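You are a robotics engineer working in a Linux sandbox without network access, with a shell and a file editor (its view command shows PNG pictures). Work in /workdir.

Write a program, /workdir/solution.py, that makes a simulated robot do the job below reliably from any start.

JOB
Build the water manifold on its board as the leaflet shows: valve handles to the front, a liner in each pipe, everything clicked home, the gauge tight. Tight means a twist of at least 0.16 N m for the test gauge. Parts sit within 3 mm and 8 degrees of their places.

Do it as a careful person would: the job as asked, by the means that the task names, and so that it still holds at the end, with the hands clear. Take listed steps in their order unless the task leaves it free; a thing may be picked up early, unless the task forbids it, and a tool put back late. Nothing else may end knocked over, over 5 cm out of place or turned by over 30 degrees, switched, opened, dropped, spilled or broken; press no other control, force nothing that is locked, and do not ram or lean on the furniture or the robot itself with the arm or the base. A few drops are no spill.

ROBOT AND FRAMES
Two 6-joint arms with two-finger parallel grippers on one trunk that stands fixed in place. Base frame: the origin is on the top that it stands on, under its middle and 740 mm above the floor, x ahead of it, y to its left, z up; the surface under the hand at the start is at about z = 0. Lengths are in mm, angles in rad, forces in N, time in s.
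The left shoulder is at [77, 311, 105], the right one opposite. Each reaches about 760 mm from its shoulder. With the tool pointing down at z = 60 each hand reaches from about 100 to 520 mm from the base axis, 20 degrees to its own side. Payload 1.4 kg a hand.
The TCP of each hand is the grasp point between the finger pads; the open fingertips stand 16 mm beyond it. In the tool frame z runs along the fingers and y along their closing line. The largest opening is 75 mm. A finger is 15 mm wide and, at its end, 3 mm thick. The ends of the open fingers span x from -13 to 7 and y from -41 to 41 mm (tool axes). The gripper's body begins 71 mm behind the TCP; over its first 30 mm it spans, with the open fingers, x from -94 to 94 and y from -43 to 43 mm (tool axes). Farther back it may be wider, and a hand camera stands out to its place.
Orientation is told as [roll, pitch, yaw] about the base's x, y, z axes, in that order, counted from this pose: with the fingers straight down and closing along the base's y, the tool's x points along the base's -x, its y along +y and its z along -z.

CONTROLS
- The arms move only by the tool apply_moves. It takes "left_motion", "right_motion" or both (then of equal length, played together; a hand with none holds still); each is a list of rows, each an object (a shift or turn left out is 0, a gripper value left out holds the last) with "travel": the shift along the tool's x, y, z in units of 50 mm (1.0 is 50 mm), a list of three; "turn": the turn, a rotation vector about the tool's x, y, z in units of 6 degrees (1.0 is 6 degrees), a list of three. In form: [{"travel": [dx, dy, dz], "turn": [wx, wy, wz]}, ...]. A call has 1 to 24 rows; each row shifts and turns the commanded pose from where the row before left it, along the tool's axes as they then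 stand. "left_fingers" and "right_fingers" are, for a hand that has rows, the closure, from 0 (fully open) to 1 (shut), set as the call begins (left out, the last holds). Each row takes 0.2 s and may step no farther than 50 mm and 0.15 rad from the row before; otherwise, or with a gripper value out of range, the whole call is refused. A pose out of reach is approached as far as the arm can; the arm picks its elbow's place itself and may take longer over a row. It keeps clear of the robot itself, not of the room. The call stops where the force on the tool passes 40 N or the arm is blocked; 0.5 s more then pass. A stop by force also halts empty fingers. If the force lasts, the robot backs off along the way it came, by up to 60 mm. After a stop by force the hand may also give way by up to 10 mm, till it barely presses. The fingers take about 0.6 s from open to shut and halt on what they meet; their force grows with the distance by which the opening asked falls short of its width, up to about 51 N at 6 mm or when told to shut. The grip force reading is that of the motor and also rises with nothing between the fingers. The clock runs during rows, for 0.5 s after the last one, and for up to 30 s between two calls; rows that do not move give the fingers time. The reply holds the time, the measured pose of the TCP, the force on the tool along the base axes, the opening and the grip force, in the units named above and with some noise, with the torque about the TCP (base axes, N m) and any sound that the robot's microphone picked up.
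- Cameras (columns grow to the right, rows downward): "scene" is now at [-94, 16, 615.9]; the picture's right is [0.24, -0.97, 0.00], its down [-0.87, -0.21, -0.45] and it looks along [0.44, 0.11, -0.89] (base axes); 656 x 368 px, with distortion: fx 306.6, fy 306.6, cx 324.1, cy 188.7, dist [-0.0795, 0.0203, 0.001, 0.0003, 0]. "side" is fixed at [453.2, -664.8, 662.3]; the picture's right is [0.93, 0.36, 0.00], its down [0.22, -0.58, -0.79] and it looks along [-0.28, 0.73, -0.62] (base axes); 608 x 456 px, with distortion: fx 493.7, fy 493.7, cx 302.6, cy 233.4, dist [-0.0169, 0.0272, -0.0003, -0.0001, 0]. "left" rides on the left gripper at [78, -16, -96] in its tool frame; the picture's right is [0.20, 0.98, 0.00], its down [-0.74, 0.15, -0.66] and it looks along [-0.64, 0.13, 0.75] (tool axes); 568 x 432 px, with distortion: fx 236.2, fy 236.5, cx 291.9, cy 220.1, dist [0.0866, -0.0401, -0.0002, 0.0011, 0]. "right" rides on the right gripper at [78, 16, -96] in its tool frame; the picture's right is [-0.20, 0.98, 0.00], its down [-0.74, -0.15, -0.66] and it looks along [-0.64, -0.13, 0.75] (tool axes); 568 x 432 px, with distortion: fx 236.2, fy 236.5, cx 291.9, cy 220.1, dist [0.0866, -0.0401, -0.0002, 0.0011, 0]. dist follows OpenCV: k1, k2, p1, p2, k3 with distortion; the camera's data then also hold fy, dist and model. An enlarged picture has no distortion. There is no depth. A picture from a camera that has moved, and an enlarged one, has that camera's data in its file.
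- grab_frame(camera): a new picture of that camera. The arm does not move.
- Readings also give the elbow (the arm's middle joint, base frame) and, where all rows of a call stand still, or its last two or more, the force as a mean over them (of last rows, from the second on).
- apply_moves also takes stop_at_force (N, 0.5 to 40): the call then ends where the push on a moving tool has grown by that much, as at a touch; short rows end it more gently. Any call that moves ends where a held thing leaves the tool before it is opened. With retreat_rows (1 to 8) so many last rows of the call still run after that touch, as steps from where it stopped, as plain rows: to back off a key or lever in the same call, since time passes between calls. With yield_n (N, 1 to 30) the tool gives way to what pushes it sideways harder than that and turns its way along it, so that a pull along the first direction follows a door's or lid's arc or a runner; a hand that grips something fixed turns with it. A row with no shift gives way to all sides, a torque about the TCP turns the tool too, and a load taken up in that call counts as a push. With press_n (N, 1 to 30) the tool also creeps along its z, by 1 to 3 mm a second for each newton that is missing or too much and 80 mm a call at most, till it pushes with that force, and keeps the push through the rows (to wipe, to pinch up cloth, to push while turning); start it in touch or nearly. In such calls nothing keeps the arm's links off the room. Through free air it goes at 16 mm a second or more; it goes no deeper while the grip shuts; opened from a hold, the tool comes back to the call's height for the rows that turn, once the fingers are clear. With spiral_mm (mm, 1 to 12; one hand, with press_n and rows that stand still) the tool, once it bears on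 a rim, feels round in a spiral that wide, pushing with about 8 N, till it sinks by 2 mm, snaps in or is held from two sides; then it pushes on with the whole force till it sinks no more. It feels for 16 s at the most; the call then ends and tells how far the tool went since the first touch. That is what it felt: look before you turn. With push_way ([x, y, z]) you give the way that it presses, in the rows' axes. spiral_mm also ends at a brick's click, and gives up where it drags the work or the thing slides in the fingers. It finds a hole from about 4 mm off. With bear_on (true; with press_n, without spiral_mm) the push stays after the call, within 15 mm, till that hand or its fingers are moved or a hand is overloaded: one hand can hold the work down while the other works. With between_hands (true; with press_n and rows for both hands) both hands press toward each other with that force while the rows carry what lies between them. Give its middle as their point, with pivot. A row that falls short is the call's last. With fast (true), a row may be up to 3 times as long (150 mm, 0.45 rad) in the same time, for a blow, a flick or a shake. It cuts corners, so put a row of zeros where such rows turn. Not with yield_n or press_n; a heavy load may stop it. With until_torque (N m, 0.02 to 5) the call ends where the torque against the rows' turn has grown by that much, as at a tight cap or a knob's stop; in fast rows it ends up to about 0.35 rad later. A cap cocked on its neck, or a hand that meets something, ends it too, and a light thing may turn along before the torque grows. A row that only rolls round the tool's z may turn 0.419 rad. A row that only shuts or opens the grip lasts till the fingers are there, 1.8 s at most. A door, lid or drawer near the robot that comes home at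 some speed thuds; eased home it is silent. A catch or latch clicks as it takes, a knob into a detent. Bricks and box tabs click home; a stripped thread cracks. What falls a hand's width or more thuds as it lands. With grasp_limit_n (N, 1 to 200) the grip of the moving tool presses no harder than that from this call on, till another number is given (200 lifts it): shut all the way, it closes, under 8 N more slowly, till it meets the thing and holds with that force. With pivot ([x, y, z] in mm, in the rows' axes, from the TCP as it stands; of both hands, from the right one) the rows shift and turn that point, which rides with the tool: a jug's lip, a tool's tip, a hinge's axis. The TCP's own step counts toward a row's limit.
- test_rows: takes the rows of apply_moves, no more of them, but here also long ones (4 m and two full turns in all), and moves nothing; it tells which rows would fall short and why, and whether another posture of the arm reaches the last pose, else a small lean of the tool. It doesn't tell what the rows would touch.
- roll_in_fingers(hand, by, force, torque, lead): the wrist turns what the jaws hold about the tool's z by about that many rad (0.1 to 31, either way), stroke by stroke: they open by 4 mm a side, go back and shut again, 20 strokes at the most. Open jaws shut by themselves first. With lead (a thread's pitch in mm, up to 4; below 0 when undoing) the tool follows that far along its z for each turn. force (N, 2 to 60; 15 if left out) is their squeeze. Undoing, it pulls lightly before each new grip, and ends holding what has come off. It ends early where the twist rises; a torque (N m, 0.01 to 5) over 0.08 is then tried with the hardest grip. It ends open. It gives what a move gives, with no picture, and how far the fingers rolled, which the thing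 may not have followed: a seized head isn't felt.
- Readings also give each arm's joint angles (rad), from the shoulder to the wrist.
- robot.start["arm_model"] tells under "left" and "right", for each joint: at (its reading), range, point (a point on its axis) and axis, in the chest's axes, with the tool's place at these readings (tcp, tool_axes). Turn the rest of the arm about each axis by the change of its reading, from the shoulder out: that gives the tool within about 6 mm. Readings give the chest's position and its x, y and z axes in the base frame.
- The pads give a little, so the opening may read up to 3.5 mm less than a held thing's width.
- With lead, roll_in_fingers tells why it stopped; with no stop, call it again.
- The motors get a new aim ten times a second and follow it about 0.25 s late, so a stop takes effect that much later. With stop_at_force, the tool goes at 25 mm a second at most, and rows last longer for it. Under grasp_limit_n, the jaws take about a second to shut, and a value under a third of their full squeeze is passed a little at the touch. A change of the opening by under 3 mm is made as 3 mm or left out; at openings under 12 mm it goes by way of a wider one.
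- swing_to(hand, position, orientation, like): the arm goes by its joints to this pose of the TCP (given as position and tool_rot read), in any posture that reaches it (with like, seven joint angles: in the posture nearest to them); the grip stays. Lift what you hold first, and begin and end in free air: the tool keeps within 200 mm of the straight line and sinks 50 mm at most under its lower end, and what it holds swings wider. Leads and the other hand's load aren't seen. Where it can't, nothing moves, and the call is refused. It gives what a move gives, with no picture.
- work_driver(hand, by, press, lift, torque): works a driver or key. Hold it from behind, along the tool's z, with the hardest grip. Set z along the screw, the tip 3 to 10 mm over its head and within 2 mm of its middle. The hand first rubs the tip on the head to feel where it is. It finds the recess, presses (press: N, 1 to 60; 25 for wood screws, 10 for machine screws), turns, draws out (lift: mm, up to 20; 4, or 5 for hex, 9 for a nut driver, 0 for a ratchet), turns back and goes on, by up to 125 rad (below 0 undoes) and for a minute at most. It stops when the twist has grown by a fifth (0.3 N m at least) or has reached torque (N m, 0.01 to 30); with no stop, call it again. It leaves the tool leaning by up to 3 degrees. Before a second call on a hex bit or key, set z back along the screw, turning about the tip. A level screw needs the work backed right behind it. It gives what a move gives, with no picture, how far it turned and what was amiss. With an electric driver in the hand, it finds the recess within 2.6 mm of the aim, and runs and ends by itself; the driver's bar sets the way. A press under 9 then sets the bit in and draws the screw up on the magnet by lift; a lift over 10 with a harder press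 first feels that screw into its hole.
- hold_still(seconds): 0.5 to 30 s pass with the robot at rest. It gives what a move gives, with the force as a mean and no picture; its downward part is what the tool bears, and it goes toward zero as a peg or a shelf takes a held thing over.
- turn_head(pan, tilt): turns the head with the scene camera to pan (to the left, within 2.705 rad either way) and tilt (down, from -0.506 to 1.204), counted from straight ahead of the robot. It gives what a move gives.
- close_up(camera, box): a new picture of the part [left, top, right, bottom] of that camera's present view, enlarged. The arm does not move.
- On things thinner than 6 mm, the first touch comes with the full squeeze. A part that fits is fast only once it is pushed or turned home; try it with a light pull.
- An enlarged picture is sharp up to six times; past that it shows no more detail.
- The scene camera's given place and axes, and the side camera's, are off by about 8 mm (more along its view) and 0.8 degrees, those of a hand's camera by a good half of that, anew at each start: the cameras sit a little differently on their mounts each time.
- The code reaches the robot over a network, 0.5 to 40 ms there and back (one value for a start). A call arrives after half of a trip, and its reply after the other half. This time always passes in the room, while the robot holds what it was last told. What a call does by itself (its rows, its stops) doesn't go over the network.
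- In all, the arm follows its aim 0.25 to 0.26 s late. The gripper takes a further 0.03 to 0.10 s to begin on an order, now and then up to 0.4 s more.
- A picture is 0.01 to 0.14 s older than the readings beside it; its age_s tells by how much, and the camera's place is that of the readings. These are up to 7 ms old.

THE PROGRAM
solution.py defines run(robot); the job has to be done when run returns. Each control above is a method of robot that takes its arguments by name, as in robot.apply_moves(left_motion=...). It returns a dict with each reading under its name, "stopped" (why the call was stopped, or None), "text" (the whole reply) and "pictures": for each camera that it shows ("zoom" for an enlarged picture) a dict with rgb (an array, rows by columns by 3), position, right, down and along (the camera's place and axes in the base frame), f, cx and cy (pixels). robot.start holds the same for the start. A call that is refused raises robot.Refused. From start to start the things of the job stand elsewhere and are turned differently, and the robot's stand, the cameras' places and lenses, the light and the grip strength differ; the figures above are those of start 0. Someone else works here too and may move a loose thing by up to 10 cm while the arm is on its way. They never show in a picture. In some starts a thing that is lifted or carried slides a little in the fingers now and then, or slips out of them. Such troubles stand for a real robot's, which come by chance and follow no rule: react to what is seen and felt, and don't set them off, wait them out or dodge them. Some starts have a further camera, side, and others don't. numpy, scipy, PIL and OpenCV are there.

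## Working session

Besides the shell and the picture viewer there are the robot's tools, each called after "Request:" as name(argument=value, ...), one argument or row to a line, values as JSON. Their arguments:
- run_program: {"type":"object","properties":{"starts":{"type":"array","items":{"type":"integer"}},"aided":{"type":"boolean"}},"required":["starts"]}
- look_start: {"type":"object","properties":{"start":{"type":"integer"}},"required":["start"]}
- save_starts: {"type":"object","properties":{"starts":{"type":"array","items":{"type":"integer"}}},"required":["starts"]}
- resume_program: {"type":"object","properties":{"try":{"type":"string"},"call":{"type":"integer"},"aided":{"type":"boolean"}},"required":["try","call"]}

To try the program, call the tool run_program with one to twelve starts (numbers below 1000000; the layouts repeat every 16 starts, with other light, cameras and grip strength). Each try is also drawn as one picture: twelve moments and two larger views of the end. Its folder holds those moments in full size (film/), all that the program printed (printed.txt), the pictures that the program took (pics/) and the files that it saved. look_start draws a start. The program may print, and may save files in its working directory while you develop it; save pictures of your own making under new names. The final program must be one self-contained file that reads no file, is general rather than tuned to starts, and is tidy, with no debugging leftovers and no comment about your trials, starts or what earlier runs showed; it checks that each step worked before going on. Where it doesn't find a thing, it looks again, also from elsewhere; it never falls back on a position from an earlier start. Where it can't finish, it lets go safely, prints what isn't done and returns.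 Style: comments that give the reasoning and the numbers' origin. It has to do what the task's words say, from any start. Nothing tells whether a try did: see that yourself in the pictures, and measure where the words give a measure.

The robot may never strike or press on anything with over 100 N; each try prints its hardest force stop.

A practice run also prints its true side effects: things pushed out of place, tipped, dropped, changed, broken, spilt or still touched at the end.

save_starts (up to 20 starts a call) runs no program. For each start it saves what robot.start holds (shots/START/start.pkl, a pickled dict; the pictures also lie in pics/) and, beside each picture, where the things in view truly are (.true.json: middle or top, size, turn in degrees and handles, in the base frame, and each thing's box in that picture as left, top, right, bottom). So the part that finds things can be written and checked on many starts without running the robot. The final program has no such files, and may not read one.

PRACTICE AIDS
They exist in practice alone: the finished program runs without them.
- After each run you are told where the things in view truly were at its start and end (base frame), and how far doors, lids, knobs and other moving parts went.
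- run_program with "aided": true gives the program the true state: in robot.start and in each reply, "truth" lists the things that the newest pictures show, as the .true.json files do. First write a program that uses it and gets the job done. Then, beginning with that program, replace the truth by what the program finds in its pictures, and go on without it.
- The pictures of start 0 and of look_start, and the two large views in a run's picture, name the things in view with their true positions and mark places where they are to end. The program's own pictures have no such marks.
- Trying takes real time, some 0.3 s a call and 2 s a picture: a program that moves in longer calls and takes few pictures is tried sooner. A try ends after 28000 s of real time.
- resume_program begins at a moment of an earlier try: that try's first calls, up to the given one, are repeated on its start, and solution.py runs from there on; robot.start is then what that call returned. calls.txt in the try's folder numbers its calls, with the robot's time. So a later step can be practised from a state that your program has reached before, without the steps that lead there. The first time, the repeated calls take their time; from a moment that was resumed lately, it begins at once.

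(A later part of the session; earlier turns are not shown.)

View /workdir/view/m.png

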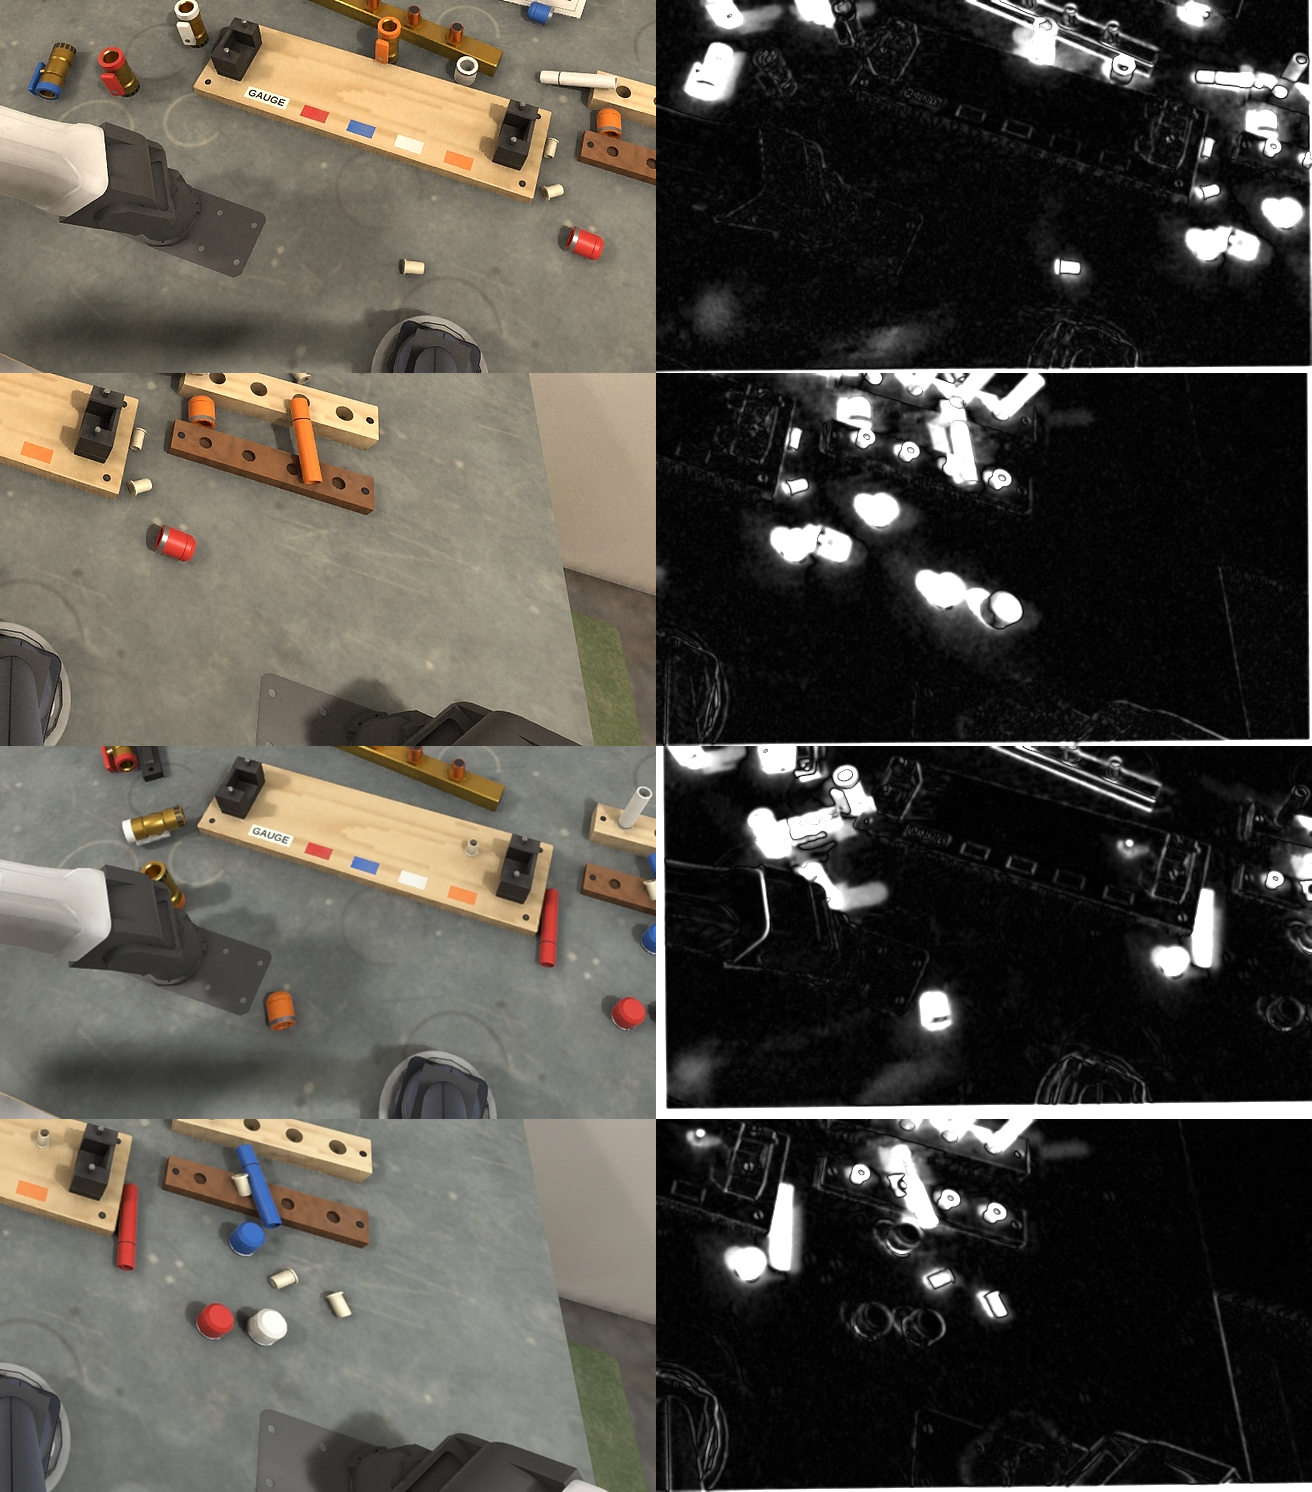

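```bash
cd /workdir && wc -l src/*.py dev/*.py && cat mk.sh res.sh o.sh && cat src/a_geo.py src/b_models.py
```

```text
   261 src/a_geo.py
   224 src/b_models.py
    90 src/c_kin.py
   458 src/d_see.py
   121 src/e_room.py
   193 src/f_rig.py
   377 src/g_find.py
   244 src/h_plan.py
   365 src/i_job.py
    80 dev/calib.py
     4 dev/calib_par.py
     6 dev/cd.py
    16 dev/crops.py
     4 dev/ed.py
    94 dev/harness.py
    82 dev/lib.py
    31 dev/mksnap.py
    14 dev/show.py
     9 dev/snap.py
    22 dev/t1.py
    11 dev/t10.py
     5 dev/t11.py
    13 dev/t12.py
     6 dev/t13.py
     8 dev/t14.py
     8 dev/t15.py
    18 dev/t16.py
    14 dev/t17.py
    18 dev/t18.py
    29 dev/t19.py
    27 dev/t2.py
    16 dev/t20.py
    30 dev/t21.py
    36 dev/t3.py
    21 dev/t4.py
    20 dev/t5.py
    20 dev/t6.py
    26 dev/t7.py
    31 dev/t8.py
    32 dev/t9.py
     7 dev/tr.py
    23 dev/x1.py
    19 dev/x2.py
    89 dev/x3.py
    49 dev/x4.py
    11 dev/x5.py
    24 dev/x6.py
    63 dev/x7.py
    15 dev/x8.py
    12 dev/z.py
  3396 total
#!/bin/bash
# mk.sh [dev file]: builds solution.py; with a dev file the harness is appended
cd /workdir; if [ -n "$1" ]; then cat src/*.py dev/harness.py dev/$1.py > solution.py; else cat src/*.py > solution.py; fi; python3 -m py_compile solution.py
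#!/bin/bash
# res.sh dev run call [extra python]: builds a solution that resumes from a checkpoint
cd /workdir; ./mk.sh $1; echo "RESUME='$(ls -d /workdir/runs/$2* | head -1)/state_$(printf %03d $3).pkl'; $4" >> solution.py; grep -n "^ *[0-9]" runs/$2*/calls.txt | tail -1 | cut -c1-100
#!/bin/bash
# o.sh run[_startN] [width]: the log without the fine print
d=runs/$1; [ -d $d ] || d=$(ls -d runs/$1* | head -1)
grep -v "  fit \|  steer \|checkpoint\|  push " /workdir/$d/out.txt | sed 's/true@[0-9]* //g; s/\.0\([], ]\)/\1/g; s/  */ /g; s/\[ /[/g' | cut -c1-${2:-170}
"""Builds the water manifold of the leaflet with two soft arms.

The arms' readings are off by more than the parts' fits allow, so every move that matters is
aimed by sight. One Kalman filter holds the poses of all things together with the errors of the
arms and of the camera mounts; each picture refines it by matching the edges of simple models.
Lengths are in mm, angles in rad, forces in N.
"""
from collections import namedtuple

import cv2
import numpy as np
from scipy.sparse.csgraph import dijkstra
from scipy.spatial import ConvexHull

UP = np.array([0.0, 0.0, 1.0])
DEG = np.pi / 180


class Trouble(Exception):
    """A step that cannot be finished."""


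class Slip(Trouble):
    """A part has left the fingers."""


# ---------------------------------------------------------------------------------------------
# Poses, as 4 x 4 matrices
# ---------------------------------------------------------------------------------------------

def spin(axis, angle):
    """Rotation about the x (0), y (1) or z (2) axis; an array of angles gives a stack."""
    angle = np.asarray(angle, float)
    i, j = (axis + 1) % 3, (axis + 2) % 3
    pose = np.zeros(angle.shape + (4, 4))
    pose[..., axis, axis] = pose[..., 3, 3] = 1
    pose[..., i, i] = pose[..., j, j] = np.cos(angle)
    pose[..., j, i] = np.sin(angle)
    pose[..., i, j] = -np.sin(angle)
    return pose


def shift(x=0.0, y=0.0, z=0.0):
    """Translation; arrays give a stack."""
    offset = np.stack(np.broadcast_arrays(x, y, z), -1)
    pose = np.zeros(offset.shape[:-1] + (4, 4)) + np.eye(4)
    pose[..., :3, 3] = offset
    return pose


def nudge(six):
    """The pose given by a shift and a rotation vector."""
    pose = shift(*six[:3])
    pose[:3, :3] = cv2.Rodrigues(np.array(six[3:], float))[0]
    return pose


def as_six(pose):
    """The inverse of nudge, exact also for the smallest turns."""
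    rot = pose[:3, :3]
    half = np.array([rot[2, 1] - rot[1, 2], rot[0, 2] - rot[2, 0], rot[1, 0] - rot[0, 1]]) / 2
    turn = half if np.trace(rot) > 2.9999 else cv2.Rodrigues(np.ascontiguousarray(rot))[0][:, 0]
    return np.r_[pose[:3, 3], turn]


def inverse(pose):
    back = np.zeros_like(pose)
    back[..., :3, :3] = np.swapaxes(pose[..., :3, :3], -1, -2)
    back[..., :3, 3:] = -back[..., :3, :3] @ pose[..., :3, 3:]
    back[..., 3, 3] = 1
    return back


def carry(pose, points):
    """Points (n, 3) taken along by a pose or by a stack of poses."""
    return points @ np.swapaxes(pose[..., :3, :3], -1, -2) + pose[..., None, :3, 3]


def twist_map(pose):
    """Turns a small move in the pose's own axes into the same move about the base's origin."""
    rot = pose[:3, :3]
    out = np.zeros((6, 6))
    out[:3, :3] = out[3:, 3:] = rot
    out[:3, 3:] = np.cross(pose[:3, 3], rot.T).T
    return out


def length(vectors):
    return np.linalg.norm(vectors, axis=-1)


def unit(vectors):
    return vectors / np.maximum(length(vectors), 1e-9)[..., None]


def wrap(angle):
    return (angle + np.pi) % (2 * np.pi) - np.pi


def heading(pose):
    return np.arctan2(pose[1, 0], pose[0, 0])


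def lean(pose):
    """Angle between a pose's z axis and the vertical."""
    return np.arccos(np.clip(pose[..., 2, 2], -1, 1))


# ---------------------------------------------------------------------------------------------
# Shapes: convex solids that hide and obstruct, edges to match, and spots of known colour
# ---------------------------------------------------------------------------------------------

class Solid:
    def __init__(self, corners):
        hull = ConvexHull(corners)
        self.corners = hull.points[hull.vertices]
        self.faces = hull.points[hull.simplices]
        self.planes = np.unique(hull.equations.round(4), axis=0)
        self.centre = (self.corners.min(0) + self.corners.max(0)) / 2
        self.radius = length(self.corners - self.centre).max()

    def hides(self, eye, points, grow):
        """Which sight lines from the eye to the points pass through the solid, grown by so much."""
        rays = unit(points - eye)
        along = rays @ (self.centre - eye)
        aside = np.sum((self.centre - eye) ** 2) - along ** 2
        near = np.flatnonzero(aside < (self.radius + 2 * abs(grow)) ** 2)
        hidden = np.zeros(len(points), bool)
        if len(near):
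            first = self.planes[:, :3] @ eye + self.planes[:, 3] - grow
            last = points[near] @ self.planes[:, :3].T + self.planes[:, 3] - grow
            cut = first / (first - last + 1e-9)
            enter = np.where(first > 0, np.where(last > 0, 2, cut), 0).max(1)
            leave = np.where(last > 0, cut, 1).min(1, where=first <= 0, initial=1)
            hidden[near] = enter < leave
        return hidden

    def skin(self, spacing):
        """Points all over the surface, about so far apart."""
        points = [self.corners]
        for a, b, c in self.faces:
            n = int(length(np.array([b - a, c - a, c - b])).max() / spacing * 1.5) + 1
            i, j = np.array([(i, j) for i in range(n + 1) for j in range(n + 1 - i)]).T / n
            points.append(a + np.outer(i, b - a) + np.outer(j, c - a))
        points = np.vstack(points)
        return points[np.unique(np.floor(points / spacing), axis=0, return_index=True)[1]]


class Shape:
    """A thing's model in its own frame, with its edges sampled `step` apart."""

    def __init__(self, step, is_round=False):
        self.step, self.is_round = step, is_round
        self.solids = []
        self.edges = np.zeros((0, 7))   # point, direction, number of the edge
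        self.flanks = np.zeros((0, 6))  # point on a round solid's axis, radius, slope, number
        self.spots = np.zeros((0, 4))   # point, number of the colour
        self.count = 0
        self.skins = {}

    def solid(self, corners):
        self.solids.append(Solid(np.array(corners, float)))

    def box(self, xs, ys, zs):
        self.solid([(x, y, z) for x in xs for y in ys for z in zs])

    def edge(self, points, directions):
        rows = np.c_[points, directions, np.full(len(points), self.count)]
        self.edges = np.vstack([self.edges, rows])
        self.count += 1

    def lines(self, *corners):
        corners = np.array(corners, float)
        for a, b in zip(corners, corners[1:]):
            n = max(2, int(length(b - a) / self.step))
            self.edge(a + np.outer((np.arange(n) + 1) / (n + 1), b - a), [unit(b - a)] * n)

    def ring(self, radius, z, at=(0, 0)):
        round_ = circle(max(10, int(2 * np.pi * radius / self.step)))
        self.edge(radius * round_ + [*at, z], np.cross(UP, round_))

    def frame(self, xs, ys, z):
        self.lines(*[(xs[i], ys[j], z) for i, j in ((0, 0), (1, 0), (1, 1), (0, 1), (0, 0))])

    def paint(self, colour, points):
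        rows = np.c_[points, np.full(len(points), list(COLOURS).index(colour))]
        self.spots = np.vstack([self.spots, rows])

    def patch(self, colour, xs, ys, zs, counts):
        """Spots spread over a rectangle: so many along each axis."""
        axes = [lo + (hi - lo) * (np.arange(n) + 0.5) / n for (lo, hi), n in zip((xs, ys, zs), counts)]
        self.paint(colour, np.stack(np.meshgrid(*axes), -1).reshape(-1, 3))

    def block(self, xs, ys, zs, foot=True):
        """A box with its edges, those round its foot unless they are known not to show."""
        self.box(xs, ys, zs)
        for z in zs[0 if foot else 1:]:
            self.frame(xs, ys, z)
        for x in xs:
            for y in ys:
                self.lines((x, y, zs[0]), (x, y, zs[1]))

    def tube(self, radius, zs, colour=None, at=(0, 0), top_radius=None):
        """An upright cylinder or cone, whose outline depends on where it is seen from."""
        slope = ((top_radius or radius) - radius) / (zs[1] - zs[0])
        self.solid(np.vstack([(radius + slope * (z - zs[0])) * circle(12) + [*at, z] for z in zs]))
        n = max(2, int((zs[1] - zs[0]) / self.step))
        z = np.linspace(*zs, n + 2)[1:-1]
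        rows = [(*at, h, radius + slope * (h - zs[0]), slope, self.count) for h in z]
        self.flanks = np.vstack([self.flanks, rows])
        self.count += 2
        if colour:
            for h in np.linspace(*zs, int((zs[1] - zs[0]) / 12) + 3)[1:-1]:
                self.paint(colour, (radius + slope * (h - zs[0])) * circle(8) + [*at, h])

    def hides(self, eye, points, grow):
        hidden = np.zeros(len(points), bool)
        for solid in self.solids:
            hidden |= solid.hides(eye, points, grow)
        return hidden

    def seen_from(self, eye):
        """The edge samples and the spots that the shape itself does not hide from the eye."""
        axis, (radius, slope, number) = self.flanks[:, :3], self.flanks[:, 3:].T
        sight = eye - axis
        cosine = (radius + slope * sight[:, 2]) / np.maximum(length(sight[:, :2]), 1e-6)
        edges = [self.edges]
        for side in (0, 1):
            angle = np.arctan2(sight[:, 1], sight[:, 0]) + (2 * side - 1) * np.arccos(np.clip(cosine, -1, 1))
            out = np.c_[np.cos(angle), np.sin(angle), 0 * angle]
            rows = np.c_[axis + radius[:, None] * out, unit(slope[:, None] * out + UP), number + side]
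            edges.append(rows[abs(cosine) < 1])
        edges = np.vstack(edges)
        # The solids are shrunk a little, so that they do not hide what lies on their own faces.
        hidden = self.hides(eye, np.vstack([edges[:, :3], self.spots[:, :3]]), -0.15)
        return edges[~hidden[:len(edges)]], self.spots[~hidden[len(edges):]]

    def corners(self):
        return np.vstack([solid.corners for solid in self.solids])

    def middle(self):
        return (self.corners().min(0) + self.corners().max(0)) / 2

    def grounded(self, turns):
        """The poses with these turns in which the shape touches the table, its middle over the origin."""
        poses = turns.copy()
        poses[..., :3, 3] = 0
        poses[..., :2, 3] = -carry(poses, self.middle()[None])[..., 0, :2]
        poses[..., 2, 3] = -carry(poses, self.corners())[..., 2].min(-1)
        return poses

    def skin(self, spacing):
        if spacing not in self.skins:
            self.skins[spacing] = np.vstack([solid.skin(spacing) for solid in self.solids])
        return self.skins[spacing]


def circle(n):
    angle = (np.arange(n) + 0.5) * 2 * np.pi / n
    return np.c_[np.cos(angle), np.sin(angle), np.zeros(n)]


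# ---------------------------------------------------------------------------------------------
# The things of the job. Sizes were measured in enlarged pictures from several sides. A thing's
# origin lies under its middle, z up, as it stands on the table.
# ---------------------------------------------------------------------------------------------

# Ranges of hue (degrees), saturation and brightness (the table's being 1) after white balance.
COLOURS = {
    'red': ((-14, 9), (0.4, 1.0), (0.5, 9)),
    'blue': ((200, 236), (0.3, 1.0), (0.4, 9)),
    'white': (None, (0.0, 0.2), (1.15, 9)),
    'orange': ((14, 30), (0.55, 1.0), (0.65, 9)),
    'brass': ((31, 52), (0.45, 1.0), (0.25, 3.0)),
    'copper': ((12, 29), (0.45, 1.0), (0.3, 9)),
    'wood': ((22, 60), (0.14, 0.45), (0.8, 9)),
    'brown': ((8, 28), (0.35, 0.7), (0.35, 1.5)),
    'cream': ((25, 65), (0.12, 0.45), (0.55, 9)),
    'black': (None, (0.0, 0.3), (0.0, 0.75)),
}
OUTLETS = ('red', 'blue', 'white', 'orange')    # from the gauge's end, as on the leaflet
STUB_Y = dict(zip(OUTLETS, (52.0, -4.0, -60.0, -116.0)))
PORT_Y, PORT_TOP, STUB_TOP = 112.0, 38.9, 51.0
PIN_X, PIN_Y, PIN_TOP = 22.0, 163.0, 67.5
BOARD_TOP, CRADLE_FLOOR, CRADLE_TOP = 18.4, 30.0, 56.0
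HANDLE_X = -21.7
RACK_HOLES = (63.0, 21.0, -21.0, -63.0)
GAUGE_REST, PIPE_REST, LINER_REST = 8.0, 6.0, 8.0     # heights of their feet in holder and racks


def board_shape():
    shape = Shape(4)
    shape.block((-54.9, 54.9), (-199.9, 199.9), (0, 17), foot=False)
    shape.patch('wood', (-25, 55), (-145, 145), (BOARD_TOP, BOARD_TOP), (3, 8, 1))
    for colour, y in STUB_Y.items():
        shape.frame((-47.4, -32.4), (y - 15, y + 15), BOARD_TOP)
        if colour != 'white':
            shape.patch(colour, (-46, -33), (y - 14, y + 14), (BOARD_TOP, BOARD_TOP), (2, 3, 1))
    shape.frame((-46.45, -31.45), (86, 138), BOARD_TOP)
    for end in (-1, 1):
        ys = sorted((150 * end, 181 * end))
        shape.box((-13.5, 13.5), ys, (BOARD_TOP, CRADLE_FLOOR))
        shape.box((-13.5, 13.5), (176 * end, 181 * end), (BOARD_TOP, 53))
        for side in (-1, 1):
            xs = sorted((13.5 * side, 29.9 * side))
            shape.block(xs, ys, (BOARD_TOP, CRADLE_TOP))
            shape.patch('black', xs, ys, (CRADLE_TOP, CRADLE_TOP), (2, 2, 1))
            shape.tube(3.01, (CRADLE_TOP, 66), at=(PIN_X * side, PIN_Y * end))
            shape.ring(2.9, 66.1, (PIN_X * side, PIN_Y * end))
            shape.ring(3.6, BOARD_TOP, (43 * side, 186 * end))
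    return shape


def bar_shape():
    shape = Shape(3)
    shape.block((-13, 13), (-174.3, 174.3), (1, 24.1))
    shape.patch('brass', (-13, 13), (-175, 175), (25, 25), (2, 14, 1))
    shape.paint('brass', 9 * circle(10) + [0, PORT_Y, PORT_TOP])
    for y in STUB_Y.values():
        shape.tube(7.72, (29, 49.1), 'copper', at=(0, y))
        shape.ring(7.75, 49.2, (0, y))
        shape.ring(5.8, STUB_TOP, (0, y))
        shape.paint('black', 4.5 * circle(5) + [0, y, STUB_TOP])
        shape.paint('copper', 6.7 * circle(5) + [0, y, STUB_TOP])
    shape.tube(11.4, (25, PORT_TOP), at=(0, PORT_Y))
    shape.ring(11.4, PORT_TOP, (0, PORT_Y))
    shape.ring(6.5, PORT_TOP, (0, PORT_Y))
    return shape


def clamp_shape():
    shape = Shape(2)
    shape.block((-29.8, 29.8), (-11.9, 11.9), (0, 12.2))
    shape.box((-13, 13), (-7, 7), (12.2, 17))
    shape.patch('black', (-30, 30), (-12, 12), (13, 13), (8, 4, 1))
    shape.patch('black', (-30, 30), (-12, 12), (0, 0), (6, 3, 1))
    for side in (-1, 1):
        shape.patch('black', (-30, 30), (12 * side, 12 * side), (0, 12), (5, 1, 1))
        for z in (0, 12.5):
            shape.ring(3.1, z, (PIN_X * side, 0))
    return shape


def gauge_shape():
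    shape = Shape(2.5, True)
    shape.tube(6.5, (0, 23.5), 'brass')
    shape.ring(6.3, 0)
    shape.paint('brass', 3 * circle(5))
    shape.tube(24.8, (23.3, 44))
    shape.ring(24.8, 23.3)
    shape.ring(22.5, 45)
    shape.paint('white', np.vstack([radius * circle(10) + [0, 0, 45] for radius in (8, 15)]))
    return shape


def holder_shape():
    shape = Shape(3)
    shape.block((-25, 25), (-25, 25), (0, 22))
    return shape


def valve_shape(colour):
    """Its handle points along -x."""
    shape = Shape(1.8, True)
    shape.tube(12.9, (0, 17))
    shape.tube(12.3, (17, 43))
    shape.tube(12.9, (43, 57.2), 'brass')
    shape.tube(13.3, (57.2, 66), colour)
    for radius, z in ((9.2, 0), (12.9, 0.3), (13.3, 57.2), (13.3, 66), (9.2, 66)):
        shape.ring(radius, z)
    shape.paint('brass', 11 * circle(8))
    shape.paint(colour, 11.2 * circle(10) + [0, 0, 66])
    # The handle is a plate with round edges.
    faces = HANDLE_X - 3.05, HANDLE_X + 3.05
    shape.box(faces, (-5.1, 5.1), (24, 60))
    for y in (-5.1, 5.1):
        shape.tube(3.05, (24, 60), at=(HANDLE_X, y))
    for x in faces:
        shape.patch(colour, (x, x), (-6, 6), (34, 60), (1, 3, 4))
    shape.patch(colour, (HANDLE_X, HANDLE_X), (-6, 6), (60, 60), (1, 3, 1))
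    return shape


def pipe_shape(colour):
    shape, radius, top = Shape(1.8, True), 7.8, 83.8
    shape.tube(radius, (0, top - 0.6), colour)
    shape.tube(radius, (top - 0.6, top), top_radius=7.3)
    shape.ring(7.3, top)
    for z in (0, top):
        shape.ring(6.25, z)
    for z in (0.6, 21.3, 22.8):     # its foot and its depth mark
        shape.ring(radius, z)
    return shape


def liner_shape():
    shape = Shape(1.2, True)
    shape.tube(5.1, (0, 1), top_radius=5.85)
    shape.tube(5.85, (1, 18.1), 'cream')
    shape.tube(7.6, (18.1, 19.6))
    for radius, z in ((4.5, 0), (5.1, 0), (5.85, 1), (7.6, 18.1), (7.6, 19.6), (4.5, 19.6)):
        shape.ring(radius, z)
    shape.paint('cream', 6 * circle(8) + [0, 0, 19.6])
    return shape


def cap_shape(colour):
    shape = Shape(1.6, True)
    shape.tube(12.65, (0, 4.6))
    shape.tube(12.5, (4.6, 26.2), colour)
    shape.tube(12.5, (26.2, 30.3), top_radius=9.5)
    for radius, z in ((12.65, 0), (12.5, 4.6), (12.5, 26.2), (9.5, 30.3)):
        shape.ring(radius, z)
    shape.paint(colour, 6 * circle(8) + [0, 0, 30.3])
    return shape


def rack_shape(colour, half_width, top):
    shape = Shape(4)
    shape.block((-half_width, half_width), (-95, 95), (0, top))
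    for x in (-1, 1):
        shape.patch(colour, (x * (half_width - 4),) * 2, (-95, 95), (top, top), (1, 9, 1))
    return shape


def leaflet_shape():
    """An A3 sheet that leans back from its lower edge; the slices keep its solids close to it."""
    shape = Shape(10)
    slope = spin(1, 27.5 * DEG)
    corners = carry(slope, np.array([(0, -212, 0), (0, 212, 0), (0, 212, 300), (0, -212, 300.0)]))
    shape.lines(*corners, corners[0])
    shape.paint('white', carry(slope, np.array([(0, y, z) for y in (-207, 207) for z in range(5, 300, 29)], float)))
    shape.paint('white', carry(slope, np.array([(0, y, z) for z in (4, 296) for y in range(-180, 200, 40)], float)))
    for z in range(0, 300, 20):
        shape.solid(carry(slope, np.array([(x, y, z + h) for x in (0, 4) for y in (-212, 212) for h in (0, 20)], float)))
    return shape


# ---------------------------------------------------------------------------------------------
# The robot's own shape, from the data sheet's outlines and from pictures
# ---------------------------------------------------------------------------------------------

def finger_shape(side):
    """A finger in tool axes, with its pad in the plane y = 0."""
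    shape = Shape(2.5)
    # Cross sections: z, x and y of the rear edge, and the thickness at the front edge (x = 6.5).
    sections = ((15, -4.4, 0, 2.6), (1, -17.1, 0, 5.2), (-13, -28, 0.9, 7.7), (-41, -55.3, 2.7, 19.5), (-71, -88, 5, 20))
    for pair in zip(sections, sections[1:]):
        shape.solid([(x, side * y, z) for z, rear, inner, thick in pair
                     for x, y in ((6.5, 0), (6.5, thick), (rear, inner), (rear, thick))])
    shape.lines((6.5, 3.1 * side, 13), (6.5, 7.7 * side, -13), (6.5, 19.5 * side, -41))
    shape.lines((-6.2, 0, 13), (-17.1, 0, 1), (-55.3, 2.7 * side, -41))
    shape.lines((-3, 0, 15), (4.5, 0, 15), (4.5, 2.5 * side, 15))
    return shape


def palm_shape():
    """The fingers' rail, the motor behind it and the wrist's housing, in tool axes."""
    shape = Shape(5)
    shape.box((-94, 8), (-58, 58), (-96, -66))
    shape.tube(32, (-195, -96), at=(-44, 0))
    return shape


def camera_shape(side):
    """The hand camera on its stalk, with room for the play in its mount."""
    shape = Shape(5)
    centre = shift(84, 17 * side, -104) @ spin(2, 0.2 * side) @ spin(1, -0.71)
    shape.solid(carry(centre, np.array([(x, y, z) for x in (-17, 17) for y in (-17, 17) for z in (-17, 17)], float)))
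    shape.solid([(x, y0 + y, z0 + z) for x, y0, z0 in ((-20, 0, -125), (80, 17 * side, -104))
                 for y in (-6, 6) for z in (-6, 6)])
    return shape


def link_shape(xs, half_width, zs):
    shape = Shape(5)
    shape.box(xs, (-half_width, half_width), zs)
    return shape


def post_shape(radius, top):
    shape = Shape(5)
    shape.tube(radius, (0, top))
    return shape
```

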